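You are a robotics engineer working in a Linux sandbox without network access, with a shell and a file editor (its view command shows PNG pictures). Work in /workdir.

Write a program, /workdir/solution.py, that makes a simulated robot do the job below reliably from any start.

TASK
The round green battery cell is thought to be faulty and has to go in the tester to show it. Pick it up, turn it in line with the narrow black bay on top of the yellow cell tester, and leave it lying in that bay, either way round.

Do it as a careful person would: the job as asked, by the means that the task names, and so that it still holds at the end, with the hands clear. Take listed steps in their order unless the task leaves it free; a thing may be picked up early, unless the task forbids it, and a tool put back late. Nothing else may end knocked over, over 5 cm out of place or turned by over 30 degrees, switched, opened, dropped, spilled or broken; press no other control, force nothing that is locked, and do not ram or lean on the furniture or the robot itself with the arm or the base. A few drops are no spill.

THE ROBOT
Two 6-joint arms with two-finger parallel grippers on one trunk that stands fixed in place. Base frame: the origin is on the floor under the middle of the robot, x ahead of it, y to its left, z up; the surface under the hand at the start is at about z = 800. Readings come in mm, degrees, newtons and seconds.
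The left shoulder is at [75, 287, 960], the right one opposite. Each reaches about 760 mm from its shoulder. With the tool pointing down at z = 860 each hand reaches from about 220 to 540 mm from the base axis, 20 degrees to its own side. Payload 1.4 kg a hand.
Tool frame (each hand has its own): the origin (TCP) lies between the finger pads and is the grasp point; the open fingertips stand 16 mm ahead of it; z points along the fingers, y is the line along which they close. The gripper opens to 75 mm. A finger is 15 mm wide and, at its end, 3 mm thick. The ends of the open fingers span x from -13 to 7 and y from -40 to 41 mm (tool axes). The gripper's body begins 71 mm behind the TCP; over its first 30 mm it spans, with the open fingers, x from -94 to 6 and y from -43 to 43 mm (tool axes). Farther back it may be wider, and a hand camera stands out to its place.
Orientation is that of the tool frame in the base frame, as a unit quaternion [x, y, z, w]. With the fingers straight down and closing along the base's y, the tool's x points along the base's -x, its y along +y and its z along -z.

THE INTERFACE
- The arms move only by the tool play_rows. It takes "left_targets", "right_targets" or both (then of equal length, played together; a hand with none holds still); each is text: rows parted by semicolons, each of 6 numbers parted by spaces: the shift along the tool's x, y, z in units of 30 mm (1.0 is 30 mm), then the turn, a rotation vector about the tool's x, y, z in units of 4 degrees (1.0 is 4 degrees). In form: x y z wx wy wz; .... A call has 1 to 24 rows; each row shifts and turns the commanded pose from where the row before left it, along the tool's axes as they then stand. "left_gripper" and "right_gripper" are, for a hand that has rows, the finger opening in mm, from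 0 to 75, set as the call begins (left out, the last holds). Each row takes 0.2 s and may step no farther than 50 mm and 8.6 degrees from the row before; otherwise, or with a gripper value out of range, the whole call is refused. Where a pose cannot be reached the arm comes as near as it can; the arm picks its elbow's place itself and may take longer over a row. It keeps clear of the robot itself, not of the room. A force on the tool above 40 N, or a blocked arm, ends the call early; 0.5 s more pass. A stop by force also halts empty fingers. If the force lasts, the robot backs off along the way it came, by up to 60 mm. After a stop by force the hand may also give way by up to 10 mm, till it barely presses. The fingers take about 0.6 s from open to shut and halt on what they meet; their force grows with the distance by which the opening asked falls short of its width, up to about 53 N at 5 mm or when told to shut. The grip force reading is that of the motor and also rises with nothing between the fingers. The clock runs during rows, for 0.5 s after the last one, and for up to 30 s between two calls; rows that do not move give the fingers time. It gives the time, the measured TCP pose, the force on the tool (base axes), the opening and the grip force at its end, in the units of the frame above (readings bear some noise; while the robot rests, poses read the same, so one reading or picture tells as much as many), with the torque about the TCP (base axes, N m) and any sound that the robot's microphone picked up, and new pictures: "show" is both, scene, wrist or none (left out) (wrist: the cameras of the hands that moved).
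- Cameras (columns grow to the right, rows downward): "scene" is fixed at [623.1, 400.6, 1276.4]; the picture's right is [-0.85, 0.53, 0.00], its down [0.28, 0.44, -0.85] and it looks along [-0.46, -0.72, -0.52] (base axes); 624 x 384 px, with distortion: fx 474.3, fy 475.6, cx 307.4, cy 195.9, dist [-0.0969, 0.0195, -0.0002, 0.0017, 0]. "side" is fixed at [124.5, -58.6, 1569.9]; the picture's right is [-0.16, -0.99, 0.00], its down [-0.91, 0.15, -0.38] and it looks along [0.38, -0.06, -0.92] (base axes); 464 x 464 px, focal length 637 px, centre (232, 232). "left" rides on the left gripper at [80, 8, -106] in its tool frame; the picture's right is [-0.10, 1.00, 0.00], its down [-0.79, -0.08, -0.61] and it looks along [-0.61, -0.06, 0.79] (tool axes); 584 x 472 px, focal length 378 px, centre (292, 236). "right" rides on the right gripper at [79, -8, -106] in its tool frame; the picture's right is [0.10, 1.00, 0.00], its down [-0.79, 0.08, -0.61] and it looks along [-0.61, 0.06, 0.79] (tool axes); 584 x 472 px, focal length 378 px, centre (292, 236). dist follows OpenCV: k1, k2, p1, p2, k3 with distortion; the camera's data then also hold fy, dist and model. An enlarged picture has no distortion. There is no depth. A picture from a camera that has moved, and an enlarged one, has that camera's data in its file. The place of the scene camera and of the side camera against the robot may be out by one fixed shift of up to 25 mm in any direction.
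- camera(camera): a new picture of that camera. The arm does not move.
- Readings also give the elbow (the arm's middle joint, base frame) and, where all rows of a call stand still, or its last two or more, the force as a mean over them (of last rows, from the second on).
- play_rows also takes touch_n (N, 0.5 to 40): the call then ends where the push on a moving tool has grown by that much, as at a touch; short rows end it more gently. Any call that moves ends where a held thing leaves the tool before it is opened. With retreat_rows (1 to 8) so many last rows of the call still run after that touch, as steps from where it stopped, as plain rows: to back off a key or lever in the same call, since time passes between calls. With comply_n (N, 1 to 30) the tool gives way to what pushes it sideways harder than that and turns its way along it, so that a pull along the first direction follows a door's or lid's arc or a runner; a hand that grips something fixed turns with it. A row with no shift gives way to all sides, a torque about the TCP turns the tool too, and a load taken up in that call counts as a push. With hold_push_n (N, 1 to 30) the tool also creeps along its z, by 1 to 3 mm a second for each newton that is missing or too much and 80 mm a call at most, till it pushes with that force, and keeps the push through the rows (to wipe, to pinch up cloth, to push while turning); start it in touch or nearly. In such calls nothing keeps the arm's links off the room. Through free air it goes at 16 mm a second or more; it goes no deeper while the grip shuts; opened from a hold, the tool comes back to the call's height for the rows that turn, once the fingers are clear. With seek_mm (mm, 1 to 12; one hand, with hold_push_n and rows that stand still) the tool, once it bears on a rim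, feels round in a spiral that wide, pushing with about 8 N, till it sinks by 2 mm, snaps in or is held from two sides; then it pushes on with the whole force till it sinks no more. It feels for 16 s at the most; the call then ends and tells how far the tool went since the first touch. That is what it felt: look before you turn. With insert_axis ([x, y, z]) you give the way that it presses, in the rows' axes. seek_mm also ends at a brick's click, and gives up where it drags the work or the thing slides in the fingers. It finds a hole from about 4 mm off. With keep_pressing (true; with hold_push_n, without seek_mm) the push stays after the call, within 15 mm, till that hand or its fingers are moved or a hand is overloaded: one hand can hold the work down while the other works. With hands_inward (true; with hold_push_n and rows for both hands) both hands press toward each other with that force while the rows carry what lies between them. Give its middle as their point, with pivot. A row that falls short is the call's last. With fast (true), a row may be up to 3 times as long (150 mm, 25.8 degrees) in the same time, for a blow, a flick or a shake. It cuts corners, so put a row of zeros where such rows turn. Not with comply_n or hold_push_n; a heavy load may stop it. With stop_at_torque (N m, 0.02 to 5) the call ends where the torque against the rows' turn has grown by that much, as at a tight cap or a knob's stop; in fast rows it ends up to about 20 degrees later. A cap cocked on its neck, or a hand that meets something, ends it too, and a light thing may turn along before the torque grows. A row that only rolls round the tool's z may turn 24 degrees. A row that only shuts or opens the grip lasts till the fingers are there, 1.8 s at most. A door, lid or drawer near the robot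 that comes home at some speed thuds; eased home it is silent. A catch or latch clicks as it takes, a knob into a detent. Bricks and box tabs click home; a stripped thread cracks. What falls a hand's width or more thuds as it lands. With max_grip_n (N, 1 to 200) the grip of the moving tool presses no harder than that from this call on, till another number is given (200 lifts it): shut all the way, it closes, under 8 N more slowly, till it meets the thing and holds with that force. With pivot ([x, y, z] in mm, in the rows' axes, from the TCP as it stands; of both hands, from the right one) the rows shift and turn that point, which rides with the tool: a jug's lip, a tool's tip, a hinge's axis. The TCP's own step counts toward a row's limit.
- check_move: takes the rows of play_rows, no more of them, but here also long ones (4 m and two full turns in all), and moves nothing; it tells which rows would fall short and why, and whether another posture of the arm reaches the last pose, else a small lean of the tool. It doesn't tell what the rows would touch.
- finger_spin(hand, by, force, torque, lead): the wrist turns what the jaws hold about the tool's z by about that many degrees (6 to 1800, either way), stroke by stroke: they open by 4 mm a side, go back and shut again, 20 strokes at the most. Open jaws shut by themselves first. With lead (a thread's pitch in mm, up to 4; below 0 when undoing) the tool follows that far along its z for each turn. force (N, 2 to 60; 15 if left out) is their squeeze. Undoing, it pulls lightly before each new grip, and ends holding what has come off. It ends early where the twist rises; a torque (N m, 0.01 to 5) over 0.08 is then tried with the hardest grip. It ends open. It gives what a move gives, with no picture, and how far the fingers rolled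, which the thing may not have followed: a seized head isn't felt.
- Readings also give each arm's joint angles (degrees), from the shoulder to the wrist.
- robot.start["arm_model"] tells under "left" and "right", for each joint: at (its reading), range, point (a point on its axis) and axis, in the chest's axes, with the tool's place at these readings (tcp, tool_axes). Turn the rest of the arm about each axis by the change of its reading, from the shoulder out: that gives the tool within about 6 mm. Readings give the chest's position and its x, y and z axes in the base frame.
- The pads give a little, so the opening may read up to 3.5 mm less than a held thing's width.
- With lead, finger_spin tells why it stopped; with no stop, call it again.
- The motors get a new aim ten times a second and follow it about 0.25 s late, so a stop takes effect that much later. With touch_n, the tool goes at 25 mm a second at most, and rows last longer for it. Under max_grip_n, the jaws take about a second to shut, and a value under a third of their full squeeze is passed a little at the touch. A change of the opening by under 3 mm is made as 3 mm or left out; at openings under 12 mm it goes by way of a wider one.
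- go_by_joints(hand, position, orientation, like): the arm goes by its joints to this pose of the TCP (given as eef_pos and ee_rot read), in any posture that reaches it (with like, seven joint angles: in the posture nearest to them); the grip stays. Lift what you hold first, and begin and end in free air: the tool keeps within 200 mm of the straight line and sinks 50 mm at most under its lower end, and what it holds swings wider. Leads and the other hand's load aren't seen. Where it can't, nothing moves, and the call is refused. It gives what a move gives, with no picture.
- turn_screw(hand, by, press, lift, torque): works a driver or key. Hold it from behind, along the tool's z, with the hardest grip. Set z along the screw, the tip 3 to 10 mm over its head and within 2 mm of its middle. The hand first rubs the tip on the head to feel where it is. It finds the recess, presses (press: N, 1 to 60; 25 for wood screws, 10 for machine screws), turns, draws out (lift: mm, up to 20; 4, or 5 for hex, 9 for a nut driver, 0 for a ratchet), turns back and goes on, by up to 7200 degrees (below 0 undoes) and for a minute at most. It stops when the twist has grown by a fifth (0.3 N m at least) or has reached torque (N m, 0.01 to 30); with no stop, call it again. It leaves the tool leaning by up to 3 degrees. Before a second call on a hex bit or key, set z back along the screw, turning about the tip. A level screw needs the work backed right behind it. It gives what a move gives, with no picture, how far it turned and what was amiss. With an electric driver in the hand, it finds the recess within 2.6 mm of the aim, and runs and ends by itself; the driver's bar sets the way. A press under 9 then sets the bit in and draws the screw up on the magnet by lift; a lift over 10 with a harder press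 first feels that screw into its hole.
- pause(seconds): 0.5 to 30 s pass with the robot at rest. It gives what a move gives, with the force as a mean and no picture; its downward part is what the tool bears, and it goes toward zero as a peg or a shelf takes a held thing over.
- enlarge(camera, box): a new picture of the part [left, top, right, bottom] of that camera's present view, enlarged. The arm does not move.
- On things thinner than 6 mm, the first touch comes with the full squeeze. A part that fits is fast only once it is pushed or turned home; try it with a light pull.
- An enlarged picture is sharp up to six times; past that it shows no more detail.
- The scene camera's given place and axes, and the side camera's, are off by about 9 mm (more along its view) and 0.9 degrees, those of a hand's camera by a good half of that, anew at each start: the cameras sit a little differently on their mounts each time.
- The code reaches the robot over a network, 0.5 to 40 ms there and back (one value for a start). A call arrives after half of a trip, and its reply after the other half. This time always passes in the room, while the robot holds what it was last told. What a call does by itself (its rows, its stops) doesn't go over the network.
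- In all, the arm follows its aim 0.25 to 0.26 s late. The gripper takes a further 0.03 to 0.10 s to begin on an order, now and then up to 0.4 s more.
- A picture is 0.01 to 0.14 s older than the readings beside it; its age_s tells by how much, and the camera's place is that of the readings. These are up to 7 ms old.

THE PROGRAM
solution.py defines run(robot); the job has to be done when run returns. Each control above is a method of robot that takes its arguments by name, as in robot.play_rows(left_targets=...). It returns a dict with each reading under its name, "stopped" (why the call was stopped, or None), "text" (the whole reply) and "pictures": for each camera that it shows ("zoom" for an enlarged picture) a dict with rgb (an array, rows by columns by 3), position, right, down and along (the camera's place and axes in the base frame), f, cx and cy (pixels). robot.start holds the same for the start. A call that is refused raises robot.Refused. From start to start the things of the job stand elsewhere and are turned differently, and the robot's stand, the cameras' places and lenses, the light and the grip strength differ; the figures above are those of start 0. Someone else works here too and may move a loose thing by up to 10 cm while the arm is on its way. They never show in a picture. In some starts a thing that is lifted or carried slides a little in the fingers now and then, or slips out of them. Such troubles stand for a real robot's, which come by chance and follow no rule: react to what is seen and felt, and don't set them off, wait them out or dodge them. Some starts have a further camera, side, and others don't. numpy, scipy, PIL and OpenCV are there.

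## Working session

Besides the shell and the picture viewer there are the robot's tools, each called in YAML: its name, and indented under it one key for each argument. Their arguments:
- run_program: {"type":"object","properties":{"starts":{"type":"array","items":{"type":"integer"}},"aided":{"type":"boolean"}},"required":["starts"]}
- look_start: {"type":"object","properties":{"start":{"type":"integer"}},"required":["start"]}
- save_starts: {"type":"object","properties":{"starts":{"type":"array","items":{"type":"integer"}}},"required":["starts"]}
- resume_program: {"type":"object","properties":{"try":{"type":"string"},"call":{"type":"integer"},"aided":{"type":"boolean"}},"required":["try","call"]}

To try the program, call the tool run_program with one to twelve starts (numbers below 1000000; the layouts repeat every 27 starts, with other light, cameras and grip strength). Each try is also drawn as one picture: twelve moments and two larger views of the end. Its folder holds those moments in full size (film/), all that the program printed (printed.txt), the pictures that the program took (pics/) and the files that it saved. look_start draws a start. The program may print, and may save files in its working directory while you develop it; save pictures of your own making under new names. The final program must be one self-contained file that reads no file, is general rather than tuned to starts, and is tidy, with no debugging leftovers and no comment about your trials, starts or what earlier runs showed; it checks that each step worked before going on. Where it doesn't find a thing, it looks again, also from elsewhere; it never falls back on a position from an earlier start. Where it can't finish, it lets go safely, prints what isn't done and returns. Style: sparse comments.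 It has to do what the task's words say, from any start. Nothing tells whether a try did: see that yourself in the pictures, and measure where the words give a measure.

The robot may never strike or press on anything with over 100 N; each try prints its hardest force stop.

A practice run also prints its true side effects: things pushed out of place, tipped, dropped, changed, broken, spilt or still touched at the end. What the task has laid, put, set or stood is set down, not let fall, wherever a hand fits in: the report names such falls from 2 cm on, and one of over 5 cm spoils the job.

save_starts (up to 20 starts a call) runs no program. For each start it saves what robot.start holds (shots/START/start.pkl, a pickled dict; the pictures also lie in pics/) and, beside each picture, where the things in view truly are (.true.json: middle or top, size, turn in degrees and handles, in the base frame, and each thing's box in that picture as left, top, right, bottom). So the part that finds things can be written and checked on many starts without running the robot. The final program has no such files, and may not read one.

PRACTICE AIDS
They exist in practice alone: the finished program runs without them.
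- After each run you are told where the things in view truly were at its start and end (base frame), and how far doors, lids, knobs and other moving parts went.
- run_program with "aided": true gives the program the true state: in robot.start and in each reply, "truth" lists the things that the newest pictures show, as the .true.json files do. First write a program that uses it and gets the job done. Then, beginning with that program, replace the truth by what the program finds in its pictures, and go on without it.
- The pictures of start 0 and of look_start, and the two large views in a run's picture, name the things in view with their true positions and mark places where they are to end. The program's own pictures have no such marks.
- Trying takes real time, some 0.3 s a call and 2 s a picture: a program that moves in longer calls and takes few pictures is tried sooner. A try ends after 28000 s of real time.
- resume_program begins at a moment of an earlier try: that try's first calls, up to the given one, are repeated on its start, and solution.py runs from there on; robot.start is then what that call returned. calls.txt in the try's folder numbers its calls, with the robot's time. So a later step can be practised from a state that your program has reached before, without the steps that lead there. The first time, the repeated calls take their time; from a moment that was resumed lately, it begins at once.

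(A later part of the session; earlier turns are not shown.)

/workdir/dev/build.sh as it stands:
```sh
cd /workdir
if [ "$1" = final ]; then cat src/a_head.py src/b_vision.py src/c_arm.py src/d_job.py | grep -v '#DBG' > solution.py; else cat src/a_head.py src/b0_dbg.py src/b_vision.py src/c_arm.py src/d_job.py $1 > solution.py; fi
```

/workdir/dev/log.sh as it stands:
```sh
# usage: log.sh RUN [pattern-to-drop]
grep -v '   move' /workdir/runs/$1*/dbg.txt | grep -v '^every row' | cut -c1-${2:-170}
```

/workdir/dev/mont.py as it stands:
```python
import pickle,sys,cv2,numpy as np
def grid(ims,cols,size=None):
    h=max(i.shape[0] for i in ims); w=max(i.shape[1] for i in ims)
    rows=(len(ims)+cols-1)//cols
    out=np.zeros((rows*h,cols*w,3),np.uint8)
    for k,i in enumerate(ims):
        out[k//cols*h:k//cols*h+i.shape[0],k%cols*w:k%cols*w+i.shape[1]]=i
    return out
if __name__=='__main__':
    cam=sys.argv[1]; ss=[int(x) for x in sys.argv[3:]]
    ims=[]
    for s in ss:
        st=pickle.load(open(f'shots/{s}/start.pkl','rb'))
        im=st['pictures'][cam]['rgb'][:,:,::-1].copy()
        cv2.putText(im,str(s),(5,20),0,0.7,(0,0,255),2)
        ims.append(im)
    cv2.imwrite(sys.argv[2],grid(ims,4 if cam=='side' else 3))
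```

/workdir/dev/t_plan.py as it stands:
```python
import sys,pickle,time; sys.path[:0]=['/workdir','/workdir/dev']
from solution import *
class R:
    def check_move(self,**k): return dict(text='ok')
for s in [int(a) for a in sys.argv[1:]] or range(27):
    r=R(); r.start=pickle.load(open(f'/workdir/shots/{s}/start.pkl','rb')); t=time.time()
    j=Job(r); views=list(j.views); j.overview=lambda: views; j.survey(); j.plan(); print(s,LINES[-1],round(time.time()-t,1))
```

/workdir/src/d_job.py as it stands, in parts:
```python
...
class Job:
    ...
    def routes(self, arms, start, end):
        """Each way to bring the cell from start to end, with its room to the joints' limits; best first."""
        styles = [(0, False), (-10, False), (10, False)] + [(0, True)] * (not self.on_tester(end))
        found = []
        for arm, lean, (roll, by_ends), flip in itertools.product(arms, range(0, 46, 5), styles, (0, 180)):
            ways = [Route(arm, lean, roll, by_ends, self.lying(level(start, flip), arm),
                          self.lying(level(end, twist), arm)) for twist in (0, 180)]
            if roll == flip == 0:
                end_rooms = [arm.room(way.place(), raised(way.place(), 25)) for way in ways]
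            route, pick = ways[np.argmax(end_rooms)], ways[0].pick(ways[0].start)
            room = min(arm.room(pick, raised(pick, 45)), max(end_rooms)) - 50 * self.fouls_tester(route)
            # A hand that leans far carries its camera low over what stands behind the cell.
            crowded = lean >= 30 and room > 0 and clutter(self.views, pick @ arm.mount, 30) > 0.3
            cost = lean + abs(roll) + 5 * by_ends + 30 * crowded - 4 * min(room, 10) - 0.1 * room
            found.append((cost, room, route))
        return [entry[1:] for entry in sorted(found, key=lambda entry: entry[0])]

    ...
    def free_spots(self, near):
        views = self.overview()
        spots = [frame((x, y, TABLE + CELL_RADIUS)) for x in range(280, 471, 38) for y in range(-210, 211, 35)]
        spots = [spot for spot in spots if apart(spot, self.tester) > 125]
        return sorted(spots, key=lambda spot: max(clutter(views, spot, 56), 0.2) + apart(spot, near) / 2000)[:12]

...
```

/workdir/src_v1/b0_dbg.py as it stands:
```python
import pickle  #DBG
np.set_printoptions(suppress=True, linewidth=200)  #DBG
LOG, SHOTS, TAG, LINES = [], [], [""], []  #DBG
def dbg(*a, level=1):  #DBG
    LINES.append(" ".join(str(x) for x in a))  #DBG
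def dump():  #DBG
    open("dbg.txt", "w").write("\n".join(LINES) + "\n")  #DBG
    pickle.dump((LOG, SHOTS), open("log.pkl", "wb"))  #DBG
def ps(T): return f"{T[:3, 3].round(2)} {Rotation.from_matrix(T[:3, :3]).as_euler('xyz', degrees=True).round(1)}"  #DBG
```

```bash
cd /workdir && sed -i 's/range(280, 471, 38)/range(290, 411, 40)/; s/pick @ arm.mount, 30) > 0.3/pick @ arm.mount, 30) > 0.16/' src/d_job.py && sh dev/build.sh && python3 dev/t_plan.py 10 37 20 47
```

```text
10 plan True left (40, 0, True) [624.01   4.49 807.1 ] [   0.     0.  -116.4] [410.    0.  807.1] [  0.   0. 180.] 5.3
37 plan True left (35, 0, True) [596.06  -0.74 807.1 ] [   0.     0.  -117.1] [410.    0.  807.1] [  0.   0. 180.] 5.2
20 plan True right (30, 0, False) [ 397.56 -124.47  807.1 ] [ 0.   0.  34.9] [540.92  21.04 829.1 ] [0. 0. 0.] 1.8
47 plan True right (30, 0, False) [ 389.74 -121.69  807.1 ] [ 0.   0.  34.4] [527.45  26.6  829.1 ] [0. 0. 0.] 1.7
```

run_program:
  starts: [10,20]
  aided: true

```text
start 10: the program ran to its end; ended at 50 s after 46 calls; force stops 0; side effects: none; picture: runs/016_start10/film.png
truly, at the start (base frame, mm): rechargeable cell middle [607.0, 9.0, 807.0], turned 64.0 degrees; tester bay top [638.0, 134.0, 822.0], turned 0.0 degrees; tester spring contact middle [613.0, 134.0, 829.0], slid to -0.0 (shut 0.0, open 4.0); right thumb cap middle [594.0, -481.0, 837.0], turned -90.0 degrees; controller direction pad middle [594.0, -435.0, 826.0], slid to -0.0 (shut 0.0, open 2.0); rechargeable cell middle [518.0, -100.0, 807.0], turned -90.0 degrees; controller power button middle [600.0, -458.0, 826.0], slid to -0.0 (shut 0.0, open 2.0); cell tester middle [638.0, 110.0, 817.0], turned 0.0 degrees; game controller middle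 [594.0, -460.0, 818.0], turned -90.0 degrees; left thumb cap middle [617.0, -418.0, 837.0], turned -90.0 degrees; teal button middle [610.0, -506.0, 826.0], slid to -0.0 (shut 0.0, open 2.0); load test button middle [665.0, 90.0, 825.0], slid to -0.0 (shut 0.0, open 3.0); parts scale middle [625.0, 310.0, 809.0], turned -90.0 degrees; circuit board middle [580.0, -610.0, 809.0], turned -82.0 degrees; orange button middle [627.0, -506.0, 826.0], slid to -0.0 (shut 0.0, open 2.0); direction pad middle [577.0, -98.0, 806.0], turned -90.0 degrees
truly, at the end (base frame, mm): rechargeable cell middle [415.0, 11.0, 807.0], turned -1.0 degrees; tester bay top [638.0, 134.0, 822.0], turned 0.0 degrees; rechargeable cell middle [518.0, -100.0, 807.0], turned -90.0 degrees; direction pad middle [577.0, -98.0, 806.0], turned -90.0 degrees; direction pad middle [594.0, -124.0, 806.0], turned -65.0 degrees; compartment divider middle [589.0, -143.0, 821.0], turned -90.0 degrees; cell tester middle [638.0, 110.0, 817.0], turned 0.0 degrees; flex film bag middle [609.0, -168.0, 841.0], its own corners [[584.0, -131.0, 842.0], [588.0, -208.0, 837.0], [627.0, -198.0, 842.0], [636.0, -134.0, 841.0]], 100% lying open; load test button middle [665.0, 90.0, 825.0], slid to -0.0 (shut 0.0, open 3.0); flex film bag middle [616.0, -177.0, 840.0], its own corners [[581.0, -126.0, 841.0], [584.0, -223.0, 835.0], [648.0, -226.0, 841.0], [652.0, -133.0, 837.0]], 100% lying open; battery cover middle [634.0, -151.0, 805.0], turned -91.0 degrees; battery pack middle [652.0, -140.0, 805.0], turned -89.0 degrees; parts scale tare button middle [539.0, 255.0, 819.0], slid to -0.0 (shut 0.0, open 2.0); pry tool middle [663.0, -155.0, 803.0], turned -90.0 degrees; parts organiser middle [637.0, -197.0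, 821.0], turned -90.0 degrees; organiser lid middle [637.0, -203.0, 849.0], turned to -0.0 degrees (shut 0.0, open 185.0)
truly, parts that move: tester spring contact slides from 0 (shut) to 4 (open) mm: -0 at the start, -0 to -0 on the way, -0 at the end; controller direction pad slides from 0 (shut) to 2 (open) mm: -0 at the start, -0 to -0 on the way, -0 at the end; controller power button slides from 0 (shut) to 2 (open) mm: -0 at the start, -0 to -0 on the way, -0 at the end; teal button slides from 0 (shut) to 2 (open) mm: -0 at the start, -0 to -0 on the way, -0 at the end; load test button slides from 0 (shut) to 3 (open) mm: -0 at the start, -0 to -0 on the way, -0 at the end; orange button slides from 0 (shut) to 2 (open) mm: -0 at the start, -0 to -0 on the way, -0 at the end; right trigger slides from 0 (shut) to 5 (open) mm: -0 at the start, -0 to -0 on the way, -0 at the end; organiser latch turns from 0 (shut) to 80 (open) degrees: -0 at the start, -0 to -0 on the way, -0 at the end
trouble: a pose is out of the arm's reach
trouble: a pose is out of the arm's reach
trouble: a pose is out of the arm's reach
trouble: a pose is out of the arm's reach
trouble: a pose is out of the arm's reach
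trouble: a pose is out of the arm's reach
trouble: a pose is out of the arm's reach
trouble: a pose is out of the arm's reach
trouble: a pose is out of the arm's reach
The hands may not be clear: a pose is out of the arm's reach.
Not done: a pose is out of the arm's reach.

start 20: the program ran to its end; ended at 169 s after 186 calls; force stops 0; side effects: none; picture: runs/016_start20/film.png
truly, at the start (base frame, mm): rechargeable cell middle [395.0, -117.0, 807.0], turned 35.0 degrees; tester bay top [534.0, 34.0, 822.0], turned 0.0 degrees; rechargeable cell middle [414.0, -200.0, 807.0], turned -90.0 degrees; parts scale tare button middle [489.0, 155.0, 819.0], slid to -0.0 (shut 0.0, open 2.0); tester spring contact middle [509.0, 34.0, 829.0], slid to -0.0 (shut 0.0, open 4.0); direction pad middle [527.0, -198.0, 806.0], turned -90.0 degrees; compartment divider middle [539.0, -243.0, 821.0], turned -90.0 degrees; direction pad middle [544.0, -224.0, 806.0], turned -65.0 degrees; flex film bag middle [559.0, -268.0, 841.0], its own corners [[534.0, -231.0, 842.0], [538.0, -308.0, 837.0], [577.0, -298.0, 842.0], [586.0, -234.0, 841.0]], 100% lying open; cell tester middle [534.0, 10.0, 817.0], turned 0.0 degrees; flex film bag middle [566.0, -277.0, 840.0], its own corners [[531.0, -226.0, 841.0], [534.0, -323.0, 835.0], [598.0, -326.0, 841.0], [601.0, -233.0, 837.0]], 100% lying open; load test button middle [561.0, -10.0, 825.0], slid to -0.0 (shut 0.0, open 3.0); organiser lid middle [587.0, -303.0, 849.0], turned to -0.0 degrees (shut 0.0, open 185.0); battery cover middle [584.0, -251.0, 805.0], turned -91.0 degrees; compartment divider middle [539.0, -359.0, 821.0], turned -90.0 degrees; round four-way contact pad middle [547.0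, -343.0, 803.0], turned -90.0 degrees
truly, at the end (base frame, mm): rechargeable cell middle [532.0, 35.0, 829.0], turned 1.0 degrees; tester bay top [531.0, 34.0, 822.0], turned 1.0 degrees; tester spring contact middle [505.0, 33.0, 829.0], slid to 1.4 (shut 0.0, open 4.0); cell tester middle [532.0, 10.0, 817.0], turned 1.0 degrees; load test button middle [560.0, -9.0, 825.0], slid to -0.0 (shut 0.0, open 3.0); parts scale tare button middle [489.0, 155.0, 819.0], slid to -0.0 (shut 0.0, open 2.0); parts scale middle [575.0, 210.0, 809.0], turned -90.0 degrees; direction pad middle [527.0, -198.0, 806.0], turned -90.0 degrees; rechargeable cell middle [414.0, -200.0, 807.0], turned -90.0 degrees; direction pad middle [544.0, -224.0, 806.0], turned -65.0 degrees; compartment divider middle [539.0, -243.0, 821.0], turned -90.0 degrees; charge button middle [778.0, 90.0, 827.0], slid to -0.0 (shut 0.0, open 3.0); rechargeable cell middle [714.0, -140.0, 807.0], turned -63.0 degrees; battery pack middle [602.0, -240.0, 805.0], turned -89.0 degrees; flex film bag middle [559.0, -268.0, 841.0], its own corners [[534.0, -231.0, 842.0], [538.0, -308.0, 837.0], [577.0, -298.0, 842.0], [586.0, -234.0, 841.0]], 100% lying open; battery cover middle [584.0, -251.0, 805.0], turned -91.0 degrees
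truly, parts that move: parts scale tare button slides from 0 (shut) to 2 (open) mm: -0 at the start, -0 to -0 on the way, -0 at the end; tester spring contact slides from 0 (shut) to 4 (open) mm: -0 at the start, -0 to 1.4 on the way, 1.4 at the end; load test button slides from 0 (shut) to 3 (open) mm: -0 at the start, -0 to -0 on the way, -0 at the end; organiser lid turns from 0 (shut) to 185 (open) degrees: -0 at the start, -0 to -0 on the way, -0 at the end; charge button slides from 0 (shut) to 3 (open) mm: -0 at the start, -0 to -0 on the way, -0 at the end
The green cell lies in the tester's bay.
```

```bash
cd /workdir && head -60 runs/016_start10/dbg.txt | cut -c1-230; echo; sh dev/log.sh 016_start20 170
```

```text
fingers left [ 5.81 -4.81 -1.97 -0.02 -0.4  -0.14] 0.99
fingers right [-0.4  -5.03  3.95  0.29 -0.08 -0.18] 0.98
survey tester [631.94 117.54 822.  ] [0. 0. 0.] cell [624.01   4.49 807.1 ] [ 0.   0.  63.6]
every row is in reach
every row is in reach
plan True left (40, 0, True) [624.01   4.49 807.1 ] [   0.     0.  -116.4] [410.    0.  807.1] [  0.   0. 180.]
   move 15 err [1.4 1.1 2.3] [-0.4 -0.1 -0.3] need [ 34.77  49.98 -41.82 -48.35   0.79   8.14] went [ 34.69  49.99 -42.34 -47.92   1.1    8.34] lag [ 0.2   0.4   0.27 -0.47 -0.56 -0.45] F [-4.9  2.4 -0.6]
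cell [606.8   -2.46 823.5 ] [  40.1   -0.  -114.9] rough [(0.72, 55), (0.68, 52)] fine [(0.66, 50), (0.66, 50)] -0.15
every row is in reach
refined (40, 0, True) [606.8   -2.46 823.5 ] [   0.     0.  -114.9] [410.    0.  823.5] [  0.   0. 180.]
OFFSET [ 25.15 144.1    1.5 ] [40.1 -0.  65.1]
miss [-16.8 -44.3  54.8] [ -1.3  16.8 -70.5   0.6  -0.1   0.9]
   move 4 err [ 0.1 -0.4  0.4] [ 0.4 -0.3  0.4] need [ 1.77  9.75 -9.61  0.    1.74  2.25] went [ 1.72  9.52 -9.14 -0.54  1.37  1.84] lag [ 0.25  0.63 -0.21  0.17  0.32  0.46] F [-6.6  4.5 -0.5]
cell [604.28  -4.25 821.61] [  40.3   -0.3 -115.1] rough [(0.78, 59), (0.78, 59)] fine [(0.68, 52), (0.68, 52)] 0.08
miss [ -2.3 -14.9  22.2] [ -2.8   2.3 -26.6   0.2  -0.3   0.2]
   move 3 err [ 0.5 -0.   0.8] [ 0.2 -0.3  0.2] need [ 0.1   6.3  -6.96  0.98  0.    0.  ] went [ 0.09  6.06 -6.54  0.48  0.06  0.07] lag [ 0.26  0.86 -0.63  0.67  0.26  0.4 ] F [ 2.  -0.8 -0.4]
   move 1 err [-1.3  0.5 -1. ] [0.4 0.3 0.2] need [0.02 0.01 0.1  0.   0.   0.  ] went [-0.01  0.13 -0.1   0.54 -0.18 -0.02] lag [0.29 0.75 0.07 0.13 0.44 0.41] F [ 0.9 -0.6  1.8]
   move 1 err [ 0.1 -0.1 -1.4] [ 0.2  0.2 -0.1] need [-0.02  0.12 -0.36  0.    0.    0.  ] went [ 0.    0.43 -0.7   0.18  0.15  0.33] lag [ 0.27  0.55 -0.09 -0.05  0.29  0.09] F [-12.7   7.1   1.4]
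   move 1 err [ 0.4 -0.4 -1.5] [ 0.2  0.  -0.1] need [-0.   -0.23  0.15  0.    0.    0.  ] went [ 0.02 -0.01  0.12 -0.25  0.04 -0.02] lag [ 0.25 -0.5   0.45  0.19  0.25  0.11] F [ 6.5 -3.3  0.2]
   move 1 err [ 0.  -0.4 -2.2] [ 0.2  0.2 -0.1] need [-0.01 -0.32  0.29  0.    0.    0.  ] went [ 0.01  0.08 -0.07  0.13 -0.02  0.05] lag [ 0.23 -0.91  0.8   0.07  0.27  0.06] F [ 7.1 -4.4 -0.4]
   move 1 err [ 0.  -0.2 -2.1] [ 0.2  0.2 -0.1] need [-0.03 -0.35  0.23  0.    0.    0.  ] went [-0.02 -0.04  0.05 -0.01 -0.01 -0.01] lag [ 0.21 -1.22  0.98  0.08  0.28  0.07] F [ 7.2 -3.8 -1.1]
   move 1 err [-1.5  0.6 -1.6] [ 0.2  0.2 -0.1] need [-0.01 -0.32  0.19  0.    0.    0.  ] went [ 0.01 -0.6   1.03 -0.44  0.    0.  ] lag [ 0.19 -0.94  0.13  0.52  0.28  0.07] F [ 6.4 -3.2 -1.1]
cell [603.65  -4.27 822.31] [  39.8   -0.3 -114.8] rough [(0.68, 52), (0.68, 52)] fine [(0.66, 50), (0.66, 50)] 0.35
miss [-0.2 -1.  -2.3] [2.3 0.2 1.1 0.4 0.2 0.1]
   move 1 err [-0.4  0.4  1.2] [0.3 0.1 0.2] need [ 0.01 -0.12 -0.16  0.    0.    0.  ] went [ 0.04 -0.14 -0.5   0.57  0.16 -0.02] lag [ 0.16 -0.92 -0.04 -0.05  0.12  0.09] F [-1.4  0.9 -2.1]
   move 1 err [-0.   0.4 -0.1] [0.4 0.  0.2] need [ 0.02  0.28 -0.27  0.    0.    0.  ] went [-0.06  0.11  0.12 -0.3  -0.15 -0.03] lag [ 0.24  0.06 -0.42  0.25  0.26  0.12] F [-4.5  2.8 -0.4]
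cell [603.42  -3.82 821.24] [  40.    -0.  -114.2] rough [(0.67, 51), (0.67, 51)] fine [(0.66, 50), (0.66, 50)] 0.62
miss [-0.1  0.2  1. ] [-0.8  0.1 -0.6  0.8  0.   0.6]
gripped 49.2 57.2 [ 0.1 -0.8  0.6]
   move 4 err [-1.7  0.3 -3.8] [-0.   0.3  0.1] need [-0.   -1.57 -6.92  8.49  0.    0.  ] went [ 0.07 -1.75 -5.85  7.89  0.06 -0.03] lag [ 0.16 -0.6  -1.49  0.94  0.21  0.15] F [-3.   2.  -2.9]
   move 1 err [0.5 0.2 2.1] [-0.  -0.2  0. ] need [-0.05  0.18 -1.07  0.6   0.    0.  ] went [-0.1  -0.06 -0.97  0.5  -0.02 -0.04] lag [ 0.09  0.48 -1.58  1.04  0.23  0.19] F [-4.9  2.6 -1.2]
every row is in reach
   move 17 err [-0.6  0.6  1.3] [ 0.2  0.3 -0.2] need [ 15.01  -0.11  -5.99  46.89  -3.25 -49.52] went [ 15.02   0.34  -7.08  47.92  -3.18 -49.36] lag [ 0.28  0.03  0.    0.01 -0.13 -0.47] F [-3.8  4.6 -1.9]
   move 4 err [-0.2 -0.6 -0.7] [-0.   0.1 -0.2] need [ 0.   -0.73  8.19 -7.86  0.    0.  ] went [ 0.06 -0.54  7.99 -7.8  -0.    0.07] lag [ 0.22 -1.    0.2  -0.15 -0.13 -0.54] F [ 5.8 -5.2 -0.2]
   move 5 err [ 0.6 -1.   2.6] [-0.3 -0.3  0.2] need [-0.    0.26  2.24 -2.5   0.    0.  ] went [ 0.04 -0.14  2.35 -2.66 -0.   -0.12] lag [ 0.17  0.24  0.1   0.01 -0.12 -0.42] F [ 1.3 -1.2  0.7]
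   press [ 0.6 -1.  60.6] lead [-1.6 -0.6 -2.3] F [ 1.3 -1.2  0.7]
   press [ 0.5 -1.2 57.8] lead [-1.5 -0.4 -3.5] F [ 0.8 -0.4  0.8]
   press [ 0.6 -1.3 54.2] lead [-1.6 -0.3 -3.9] F [ 0.4 -0.2  0.7]
   press [ 0.4 -1.8 51. ] lead [-1.4  0.2 -4.7] F [1.1 0.1 1. ]
   press [ 1.2 -2.  48.2] lead [-2.2  0.4 -5.9] F [-0.7  1.1  1. ]
   pressed [ 1.3 -2.7 47.7] lead [-2.3  1.1 -9.4] F [ 3.2 -2.6  4.1]
   move 1 err [-0.3  0.7  0.6] [-0.1  0.1  0. ] need [0. 0. 0. 0. 0. 0.] went [ 0.01 -0.27  0.38 -0.11  0.11  0.01] lag [ 0.17  0.1  -0.18 -0.03 -0.24 -0.43] F [-1.2  2.3 -0.2]
   move 3 err [ 1.8 -1.8  1.5] [-0.5 -0.5  0. ] need [ 0.   -0.64 -3.81  4.44  0.    0.  ] went [-0.   -0.79 -3.95  4.04 -0.01  0.  ] lag [ 0.17 -0.85 -0.17  0.35 -0.12 -0.43] F [ 2.6 -1.3 -0.2]
survey tester [631.94 117.54 822.  ] [0. 0. 0.] cell [410.94  -2.65 816.05] [  0.4   0.7 179.8]
TROUBLE a pose is out of the arm's reach
survey tester [631.94 117.54 822.  ] [0. 0. 0.] cell [410.94  -2.65 816.05] [  0.4   0.7 179.8]
TROUBLE a pose is out of the arm's reach
survey tester [631.94 117.54 822.  ] [0. 0. 0.] cell [410.94  -2.65 816.05] [  0.4   0.7 179.8]
TROUBLE a pose is out of the arm's reach
survey tester [631.94 117.54 822.  ] [0. 0. 0.] cell [410.94  -2.65 816.05] [  0.4   0.7 179.8]
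TROUBLE a pose is out of the arm's reach
survey tester [631.94 117.54 822.  ] [0. 0. 0.] cell [410.94  -2.65 816.05] [  0.4   0.7 179.8]
TROUBLE a pose is out of the arm's reach
survey tester [631.94 117.54 822.  ] [0. 0. 0.] cell [410.94  -2.65 816.05] [  0.4   0.7 179.8]
TROUBLE a pose is out of the arm's reach
survey tester [631.94 117.54 822.  ] [0. 0. 0.] cell [410.94  -2.65 816.05] [  0.4   0.7 179.8]
TROUBLE a pose is out of the arm's reach
survey tester [631.94 117.54 822.  ] [0. 0. 0.] cell [410.94  -2.65 816.05] [  0.4   0.7 179.8]
TROUBLE a pose is out of the arm's reach
survey tester [631.94 117.54 822.  ] [0. 0. 0.] cell [410.94  -2.65 816.05] [  0.4   0.7 179.8]

fingers left [-0.85 -0.55 -8.06  0.33 -0.22 -0.01] 0.9
fingers right [ 5.64  1.56  0.06  0.11  0.05 -0.06] 0.99
survey tester [540.92  -3.06 822.  ] [0. 0. 0.] cell [ 397.56 -124.47  807.1 ] [   0.     0.  -145.1]
plan True right (30, 0, False) [ 397.56 -124.47  807.1 ] [ 0.   0.  34.9] [540.92  21.04 829.1 ] [0. 0. 0.]
tester [536.2   12.66 827.62] [-1.1 -1.5  1. ] 0.97 290
tester [535.27  13.72 827.89] [-1.3 -1.5  1. ] 0.94 289
cell [ 399.1  -118.25  806.68] [-0.1 -0.3 35.2] rough [(1.0, 76), (1.0, 76)] fine [(1.0, 76), (1.0, 76)] 0.4
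refined (30, 0, False) [ 399.1  -118.25  806.68] [ 0.   0.  35.2] [534.69  37.96 828.68] [0. 0. 1.]
OFFSET [-138.85 -153.35  -20.51] [ 1.7  0.2 34.3]
miss [-46.   -4.2  79.9] [ -0.1  -4.2 -92.2   0.2   0.1   0.1]
cell [ 396.92 -114.74  807.18] [ 0.2 -0.2 35.5] rough [(0.99, 75), (0.99, 75)] fine [(0.99, 75), (0.97, 74)] 0.79
miss [-13.1  -3.3  22.4] [  0.2  -3.3 -26.   -0.    0.    0. ]
cell [ 397.06 -114.98  807.47] [ 0.2 -0.3 35.2] rough [(0.89, 68)] fine [(0.89, 68)] 0.79
miss [-0.2  0.6 -0.4] [ 0.4  0.6  0.2 -0.3 -0.   0.1]
gripped 12.5 54.0 [-1.1  0.3 -0.5]
tester [533.87  14.65 827.65] [-1.3 -1.4  0.8] 0.98 291
cell [533.02  38.53 852.26] [-1.2 -0.6  0.9] rough [(1.0, 36)] fine [(0.89, 33)] 0.79
held [ 2.91 -0.09 11.39] [-180.   -30.6 -179.9] 12.5
OFFSET [ 0.11 -0.78 25.16] [0.2 0.8 0.1]
tester [532.76  14.56 828.  ] [-1.3 -1.4  1.6] 0.99 266
cell [533.7   39.61 849.3 ] [-1.5 -2.2  1. ] rough [(1.0, 36)] fine [(0.97, 36)] 0.79
held [ 2.37 -0.04 12.35] [-180.   -30.1 -180. ] 12.5
OFFSET [ 2.11  0.43 21.81] [-0.3 -0.9 -0.6]
tester [533.52  13.46 828.42] [-1.3 -1.4  2.1] 0.99 263
cell [528.07  37.96 849.75] [-1.3  0.3  1. ] rough [(1.0, 36)] fine [(0.69, 25)] 0.79
held [ 3.66 -0.14  9.88] [-180.   -31.4 -179.8] 12.5
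OFFSET [-4.    0.1  21.99] [ 0.1  1.7 -1.1]
tester [533.08  13.64 827.99] [-1.3 -1.4  2.1] 0.98 270
cell [526.49  36.83 851.4 ] [-1.5  0.7  1.8] rough [(0.88, 28)] fine [(0.66, 23)] 0.79
held [ 6.39 -0.35  5.05] [ 180.   -33.6 -179.5] 12.5
OFFSET [-5.13 -1.23 24.08] [-0.   2.2 -0.3]
tester [532.02  14.96 827.79] [-1.3 -1.3  2.2] 0.97 284
cell [539.06  38.56 846.66] [-1.8 -5.3  3.1] rough [(0.97, 33)] fine [(1.0, 38)] 0.79
held [ 1.98 -0.02 13.06] [180.  -29.6 180. ] 12.5
OFFSET [ 8.34 -1.22 19.22] [-0.7 -4.   0.8]
tester [533.93  12.68 828.43] [-1.3 -1.5  2.1] 0.98 265
cell [530.72  39.74 853.37] [-1.1 -1.2  2.1] rough [(1.0, 36)] fine [(1.0, 38)] 0.79
held [ 1.97 -0.02 13.08] [-180.   -29.6 -180. ] 12.5
OFFSET [-1.56  2.48 25.59] [ 0.3  0.3 -0. ]
tester [533.8   12.8  828.66] [-1.3 -1.4  2.1] 0.98 277
cell [527.92  37.02 849.27] [-0.8  1.8  1.6] rough [(0.85, 29)] fine [(0.63, 22)] 0.79
held [ 4.19 -0.17  8.37] [-180.   -32.8 -179.9] 12.5
OFFSET [-4.49 -0.16 21.27] [ 0.5  3.2 -0.4]
tester [532.44  14.91 828.64] [-1.2 -1.4  2.1] 0.98 289
cell [536.81  37.49 849.8 ] [-1.5 -4.7  2.5] rough [(1.0, 36)] fine [(0.95, 36)] 0.79
held [ 1.99 -0.02 13.05] [-180.   -29.6  179.9] 12.5
OFFSET [ 5.71 -2.14 21.48] [-0.4 -3.3  0.3]
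tester [533.42  13.24 827.85] [-1.3 -1.3  2.2] 0.99 268
cell [529.7   38.97 849.19] [-1.3 -0.7  2. ] rough [(1.0, 36)] fine [(0.97, 37)] 0.79
held [ 2.04 -0.03 12.96] [180.  -29.7 179.9] 12.5
OFFSET [-2.24  1.26 21.97] [ 0.   0.6 -0.2]
tester [533.67  12.79 828.33] [-1.2 -1.4  2.2] 0.96 273
cell [530.5   37.56 847.14] [-1.2  2.4  2.3] rough [(0.81, 26)] fine [(0.68, 23)] 0.79
held [ 2.91 -0.15  9.65] [180.  -33.5 180. ] 12.5
OFFSET [-1.78  0.38 19.37] [0.1 3.8 0.2]
tester [532.25  14.98 828.22] [-1.3 -1.3  2.2] 0.98 283
cell [527.01  37.14 855.05] [-1.1 -1.3  1.6] rough [(0.91, 31)] fine [(0.69, 24)] 0.79
held [ 6.37 -0.34  5.15] [-180.   -33.4 -179.6] 12.5
OFFSET [-3.78 -2.36 27.41] [ 0.4  0.  -0.6]
tester [532.25  15.09 827.99] [-1.3 -1.4  2.2] 0.99 268
cell [538.78  40.58 847.62] [-0.9 -5.4  2.4] rough [(1.0, 36)] fine [(1.0, 37)] 0.79
held [ 2.04 -0.02 12.96] [-180.   -29.7  179.9] 12.5
OFFSET [ 8.    0.69 19.99] [ 0.2 -4.   0. ]
tester [534.01  12.84 828.64] [-1.3 -1.5  2.2] 0.98 266
cell [530.02  39.19 853.8 ] [-1.4 -1.1  2.3] rough [(1.0, 36)] fine [(1.0, 37)] 0.79
held [ 2.01 -0.02 13.  ] [-180.   -29.7  179.9] 12.5
OFFSET [-2.31  1.79 25.84] [-0.   0.4  0.1]
tester [533.09  13.97 828.41] [-1.2 -1.3  2.3] 0.96 252
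cell [532.15  38.32 847.64] [-1.1 -1.2  1.9] rough [(0.86, 31)] fine [(1.0, 38)] 0.79
held [ 1.95 -0.   13.12] [-180.   -29.6  179.9] 12.5
OFFSET [ 0.45 -0.15 19.74] [ 0.1  0.  -0.3]
   press [ 2.1 -0.1  5.5] lead [-0.2 -0.8 -3. ] F [-1.7 -1.1 -0.1]
   press [ 1.9 -0.1  4.3] lead [ 0.  -0.8 -5.8] F [3.6 5.4 2.9]
   press [1.7 0.3 3.8] lead [ 0.2 -1.2 -9.3] F [5.9 6.1 3.8]
   press [ 0.8  0.4 -0.4] lead [ 1.1 -1.3 -9.1] F [0.8 1.7 3. ]
   pressed [ 0.8  0.4 -0.4] lead [ 1.1 -1.3 -9.1] F [0.8 1.7 3. ]
tester [533.33  13.24 828.4 ] [-1.  -1.1  2.2] 0.98 252
OFFSET [0.25 1.1  9.69] [-0.3 -0.2 -0.1]
OFFSET [0.25 1.1  9.69] [-0.3 -0.2 -0.1]
tester [533.65  12.72 828.23] [-1.3 -1.5  2.2] 0.98 293
tips [0.1 1.  1.6]
tester [532.64  13.91 827.93] [-1.2 -1.3  2.2] 0.96 313
tips [0.9 0.4 2. ]
   press [ 0.9 -0.9  3. ] lead [-1.3 -2.1 -8.4] F [6.  5.5 3.6]
   press [ 1.  -1.1  2.7] lead [ -1.4  -1.9 -12.1] F [6.8 6.2 5.1]
   press [ 0.8 -0.9  2.5] lead [ -1.2  -2.1 -15.9] F [2.  1.6 4.6]
   press [ 0.7 -1.2  2. ] lead [ -1.1  -1.8 -19.4] F [1.9 2.7 5.2]
   press [ 0.7 -1.   1.8] lead [ -1.1  -2.  -23.2] F [2.5 3.1 6.3]
   press [ 0.8 -1.1  1.6] lead [ -1.2  -1.9 -27. ] F [-0.1  0.7  7.5]
   press [ 0.9 -0.8  1.5] lead [ -1.3  -2.2 -30.9] F [1.3 2.3 8.8]
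   press [ 0.8 -0.6  1.3] lead [ -1.2  -2.4 -34.7] F [0.7 2.7 9.6]
   pressed [ 1.1 -0.7  1.1] lead [ -1.5  -2.3 -38.5] F [-1.5  0.2 10.4]
tips after [ 0.4 -0.3 -0.3]
tester [533.21  13.19 828.07] [-1.3 -1.5  2.1] 0.99 303
cell [532.99  38.79 834.3 ] [ 0.4 -0.9  2.3] rough [(0.82, 62)] fine [(0.72, 55)] 0.79
OFFSET [0.86 1.35 6.8 ] [1.6 0.6 0.2]
```

```bash
cd /workdir && python3 dev/over.py runs/016_start20 11 13 14 15 16 17 19 23 29 | cut -c1-700
```

```text
[(0, ''), (1, ''), (2, 'tester'), (3, 'tester'), (4, 'cell'), (5, 'cell'), (6, 'pick'), (7, 'pick'), (8, 'pick'), (9, 'pick'), (10, 'carry'), (11, 'line'), (12, 'line'), (13, 'line'), (14, 'line'), (15, 'line'), (16, 'line'), (17, 'line'), (18, 'line'), (19, 'line'), (20, 'line'), (21, 'line'), (22, 'line'), (23, 'line'), (24, 'line'), (25, 'line'), (26, 'line'), (27, 'line'), (28, 'line'), (29, 'line'), (30, 'line'), (31, 'line'), (32, 'line'), (33, 'line'), (34, 'line'), (35, 'line'), (36, 'line'), (37, 'line'), (38, 'insert'), (39, 'seat'), (40, 'seat'), (41, 'verify'), (42, 'verify')]
```

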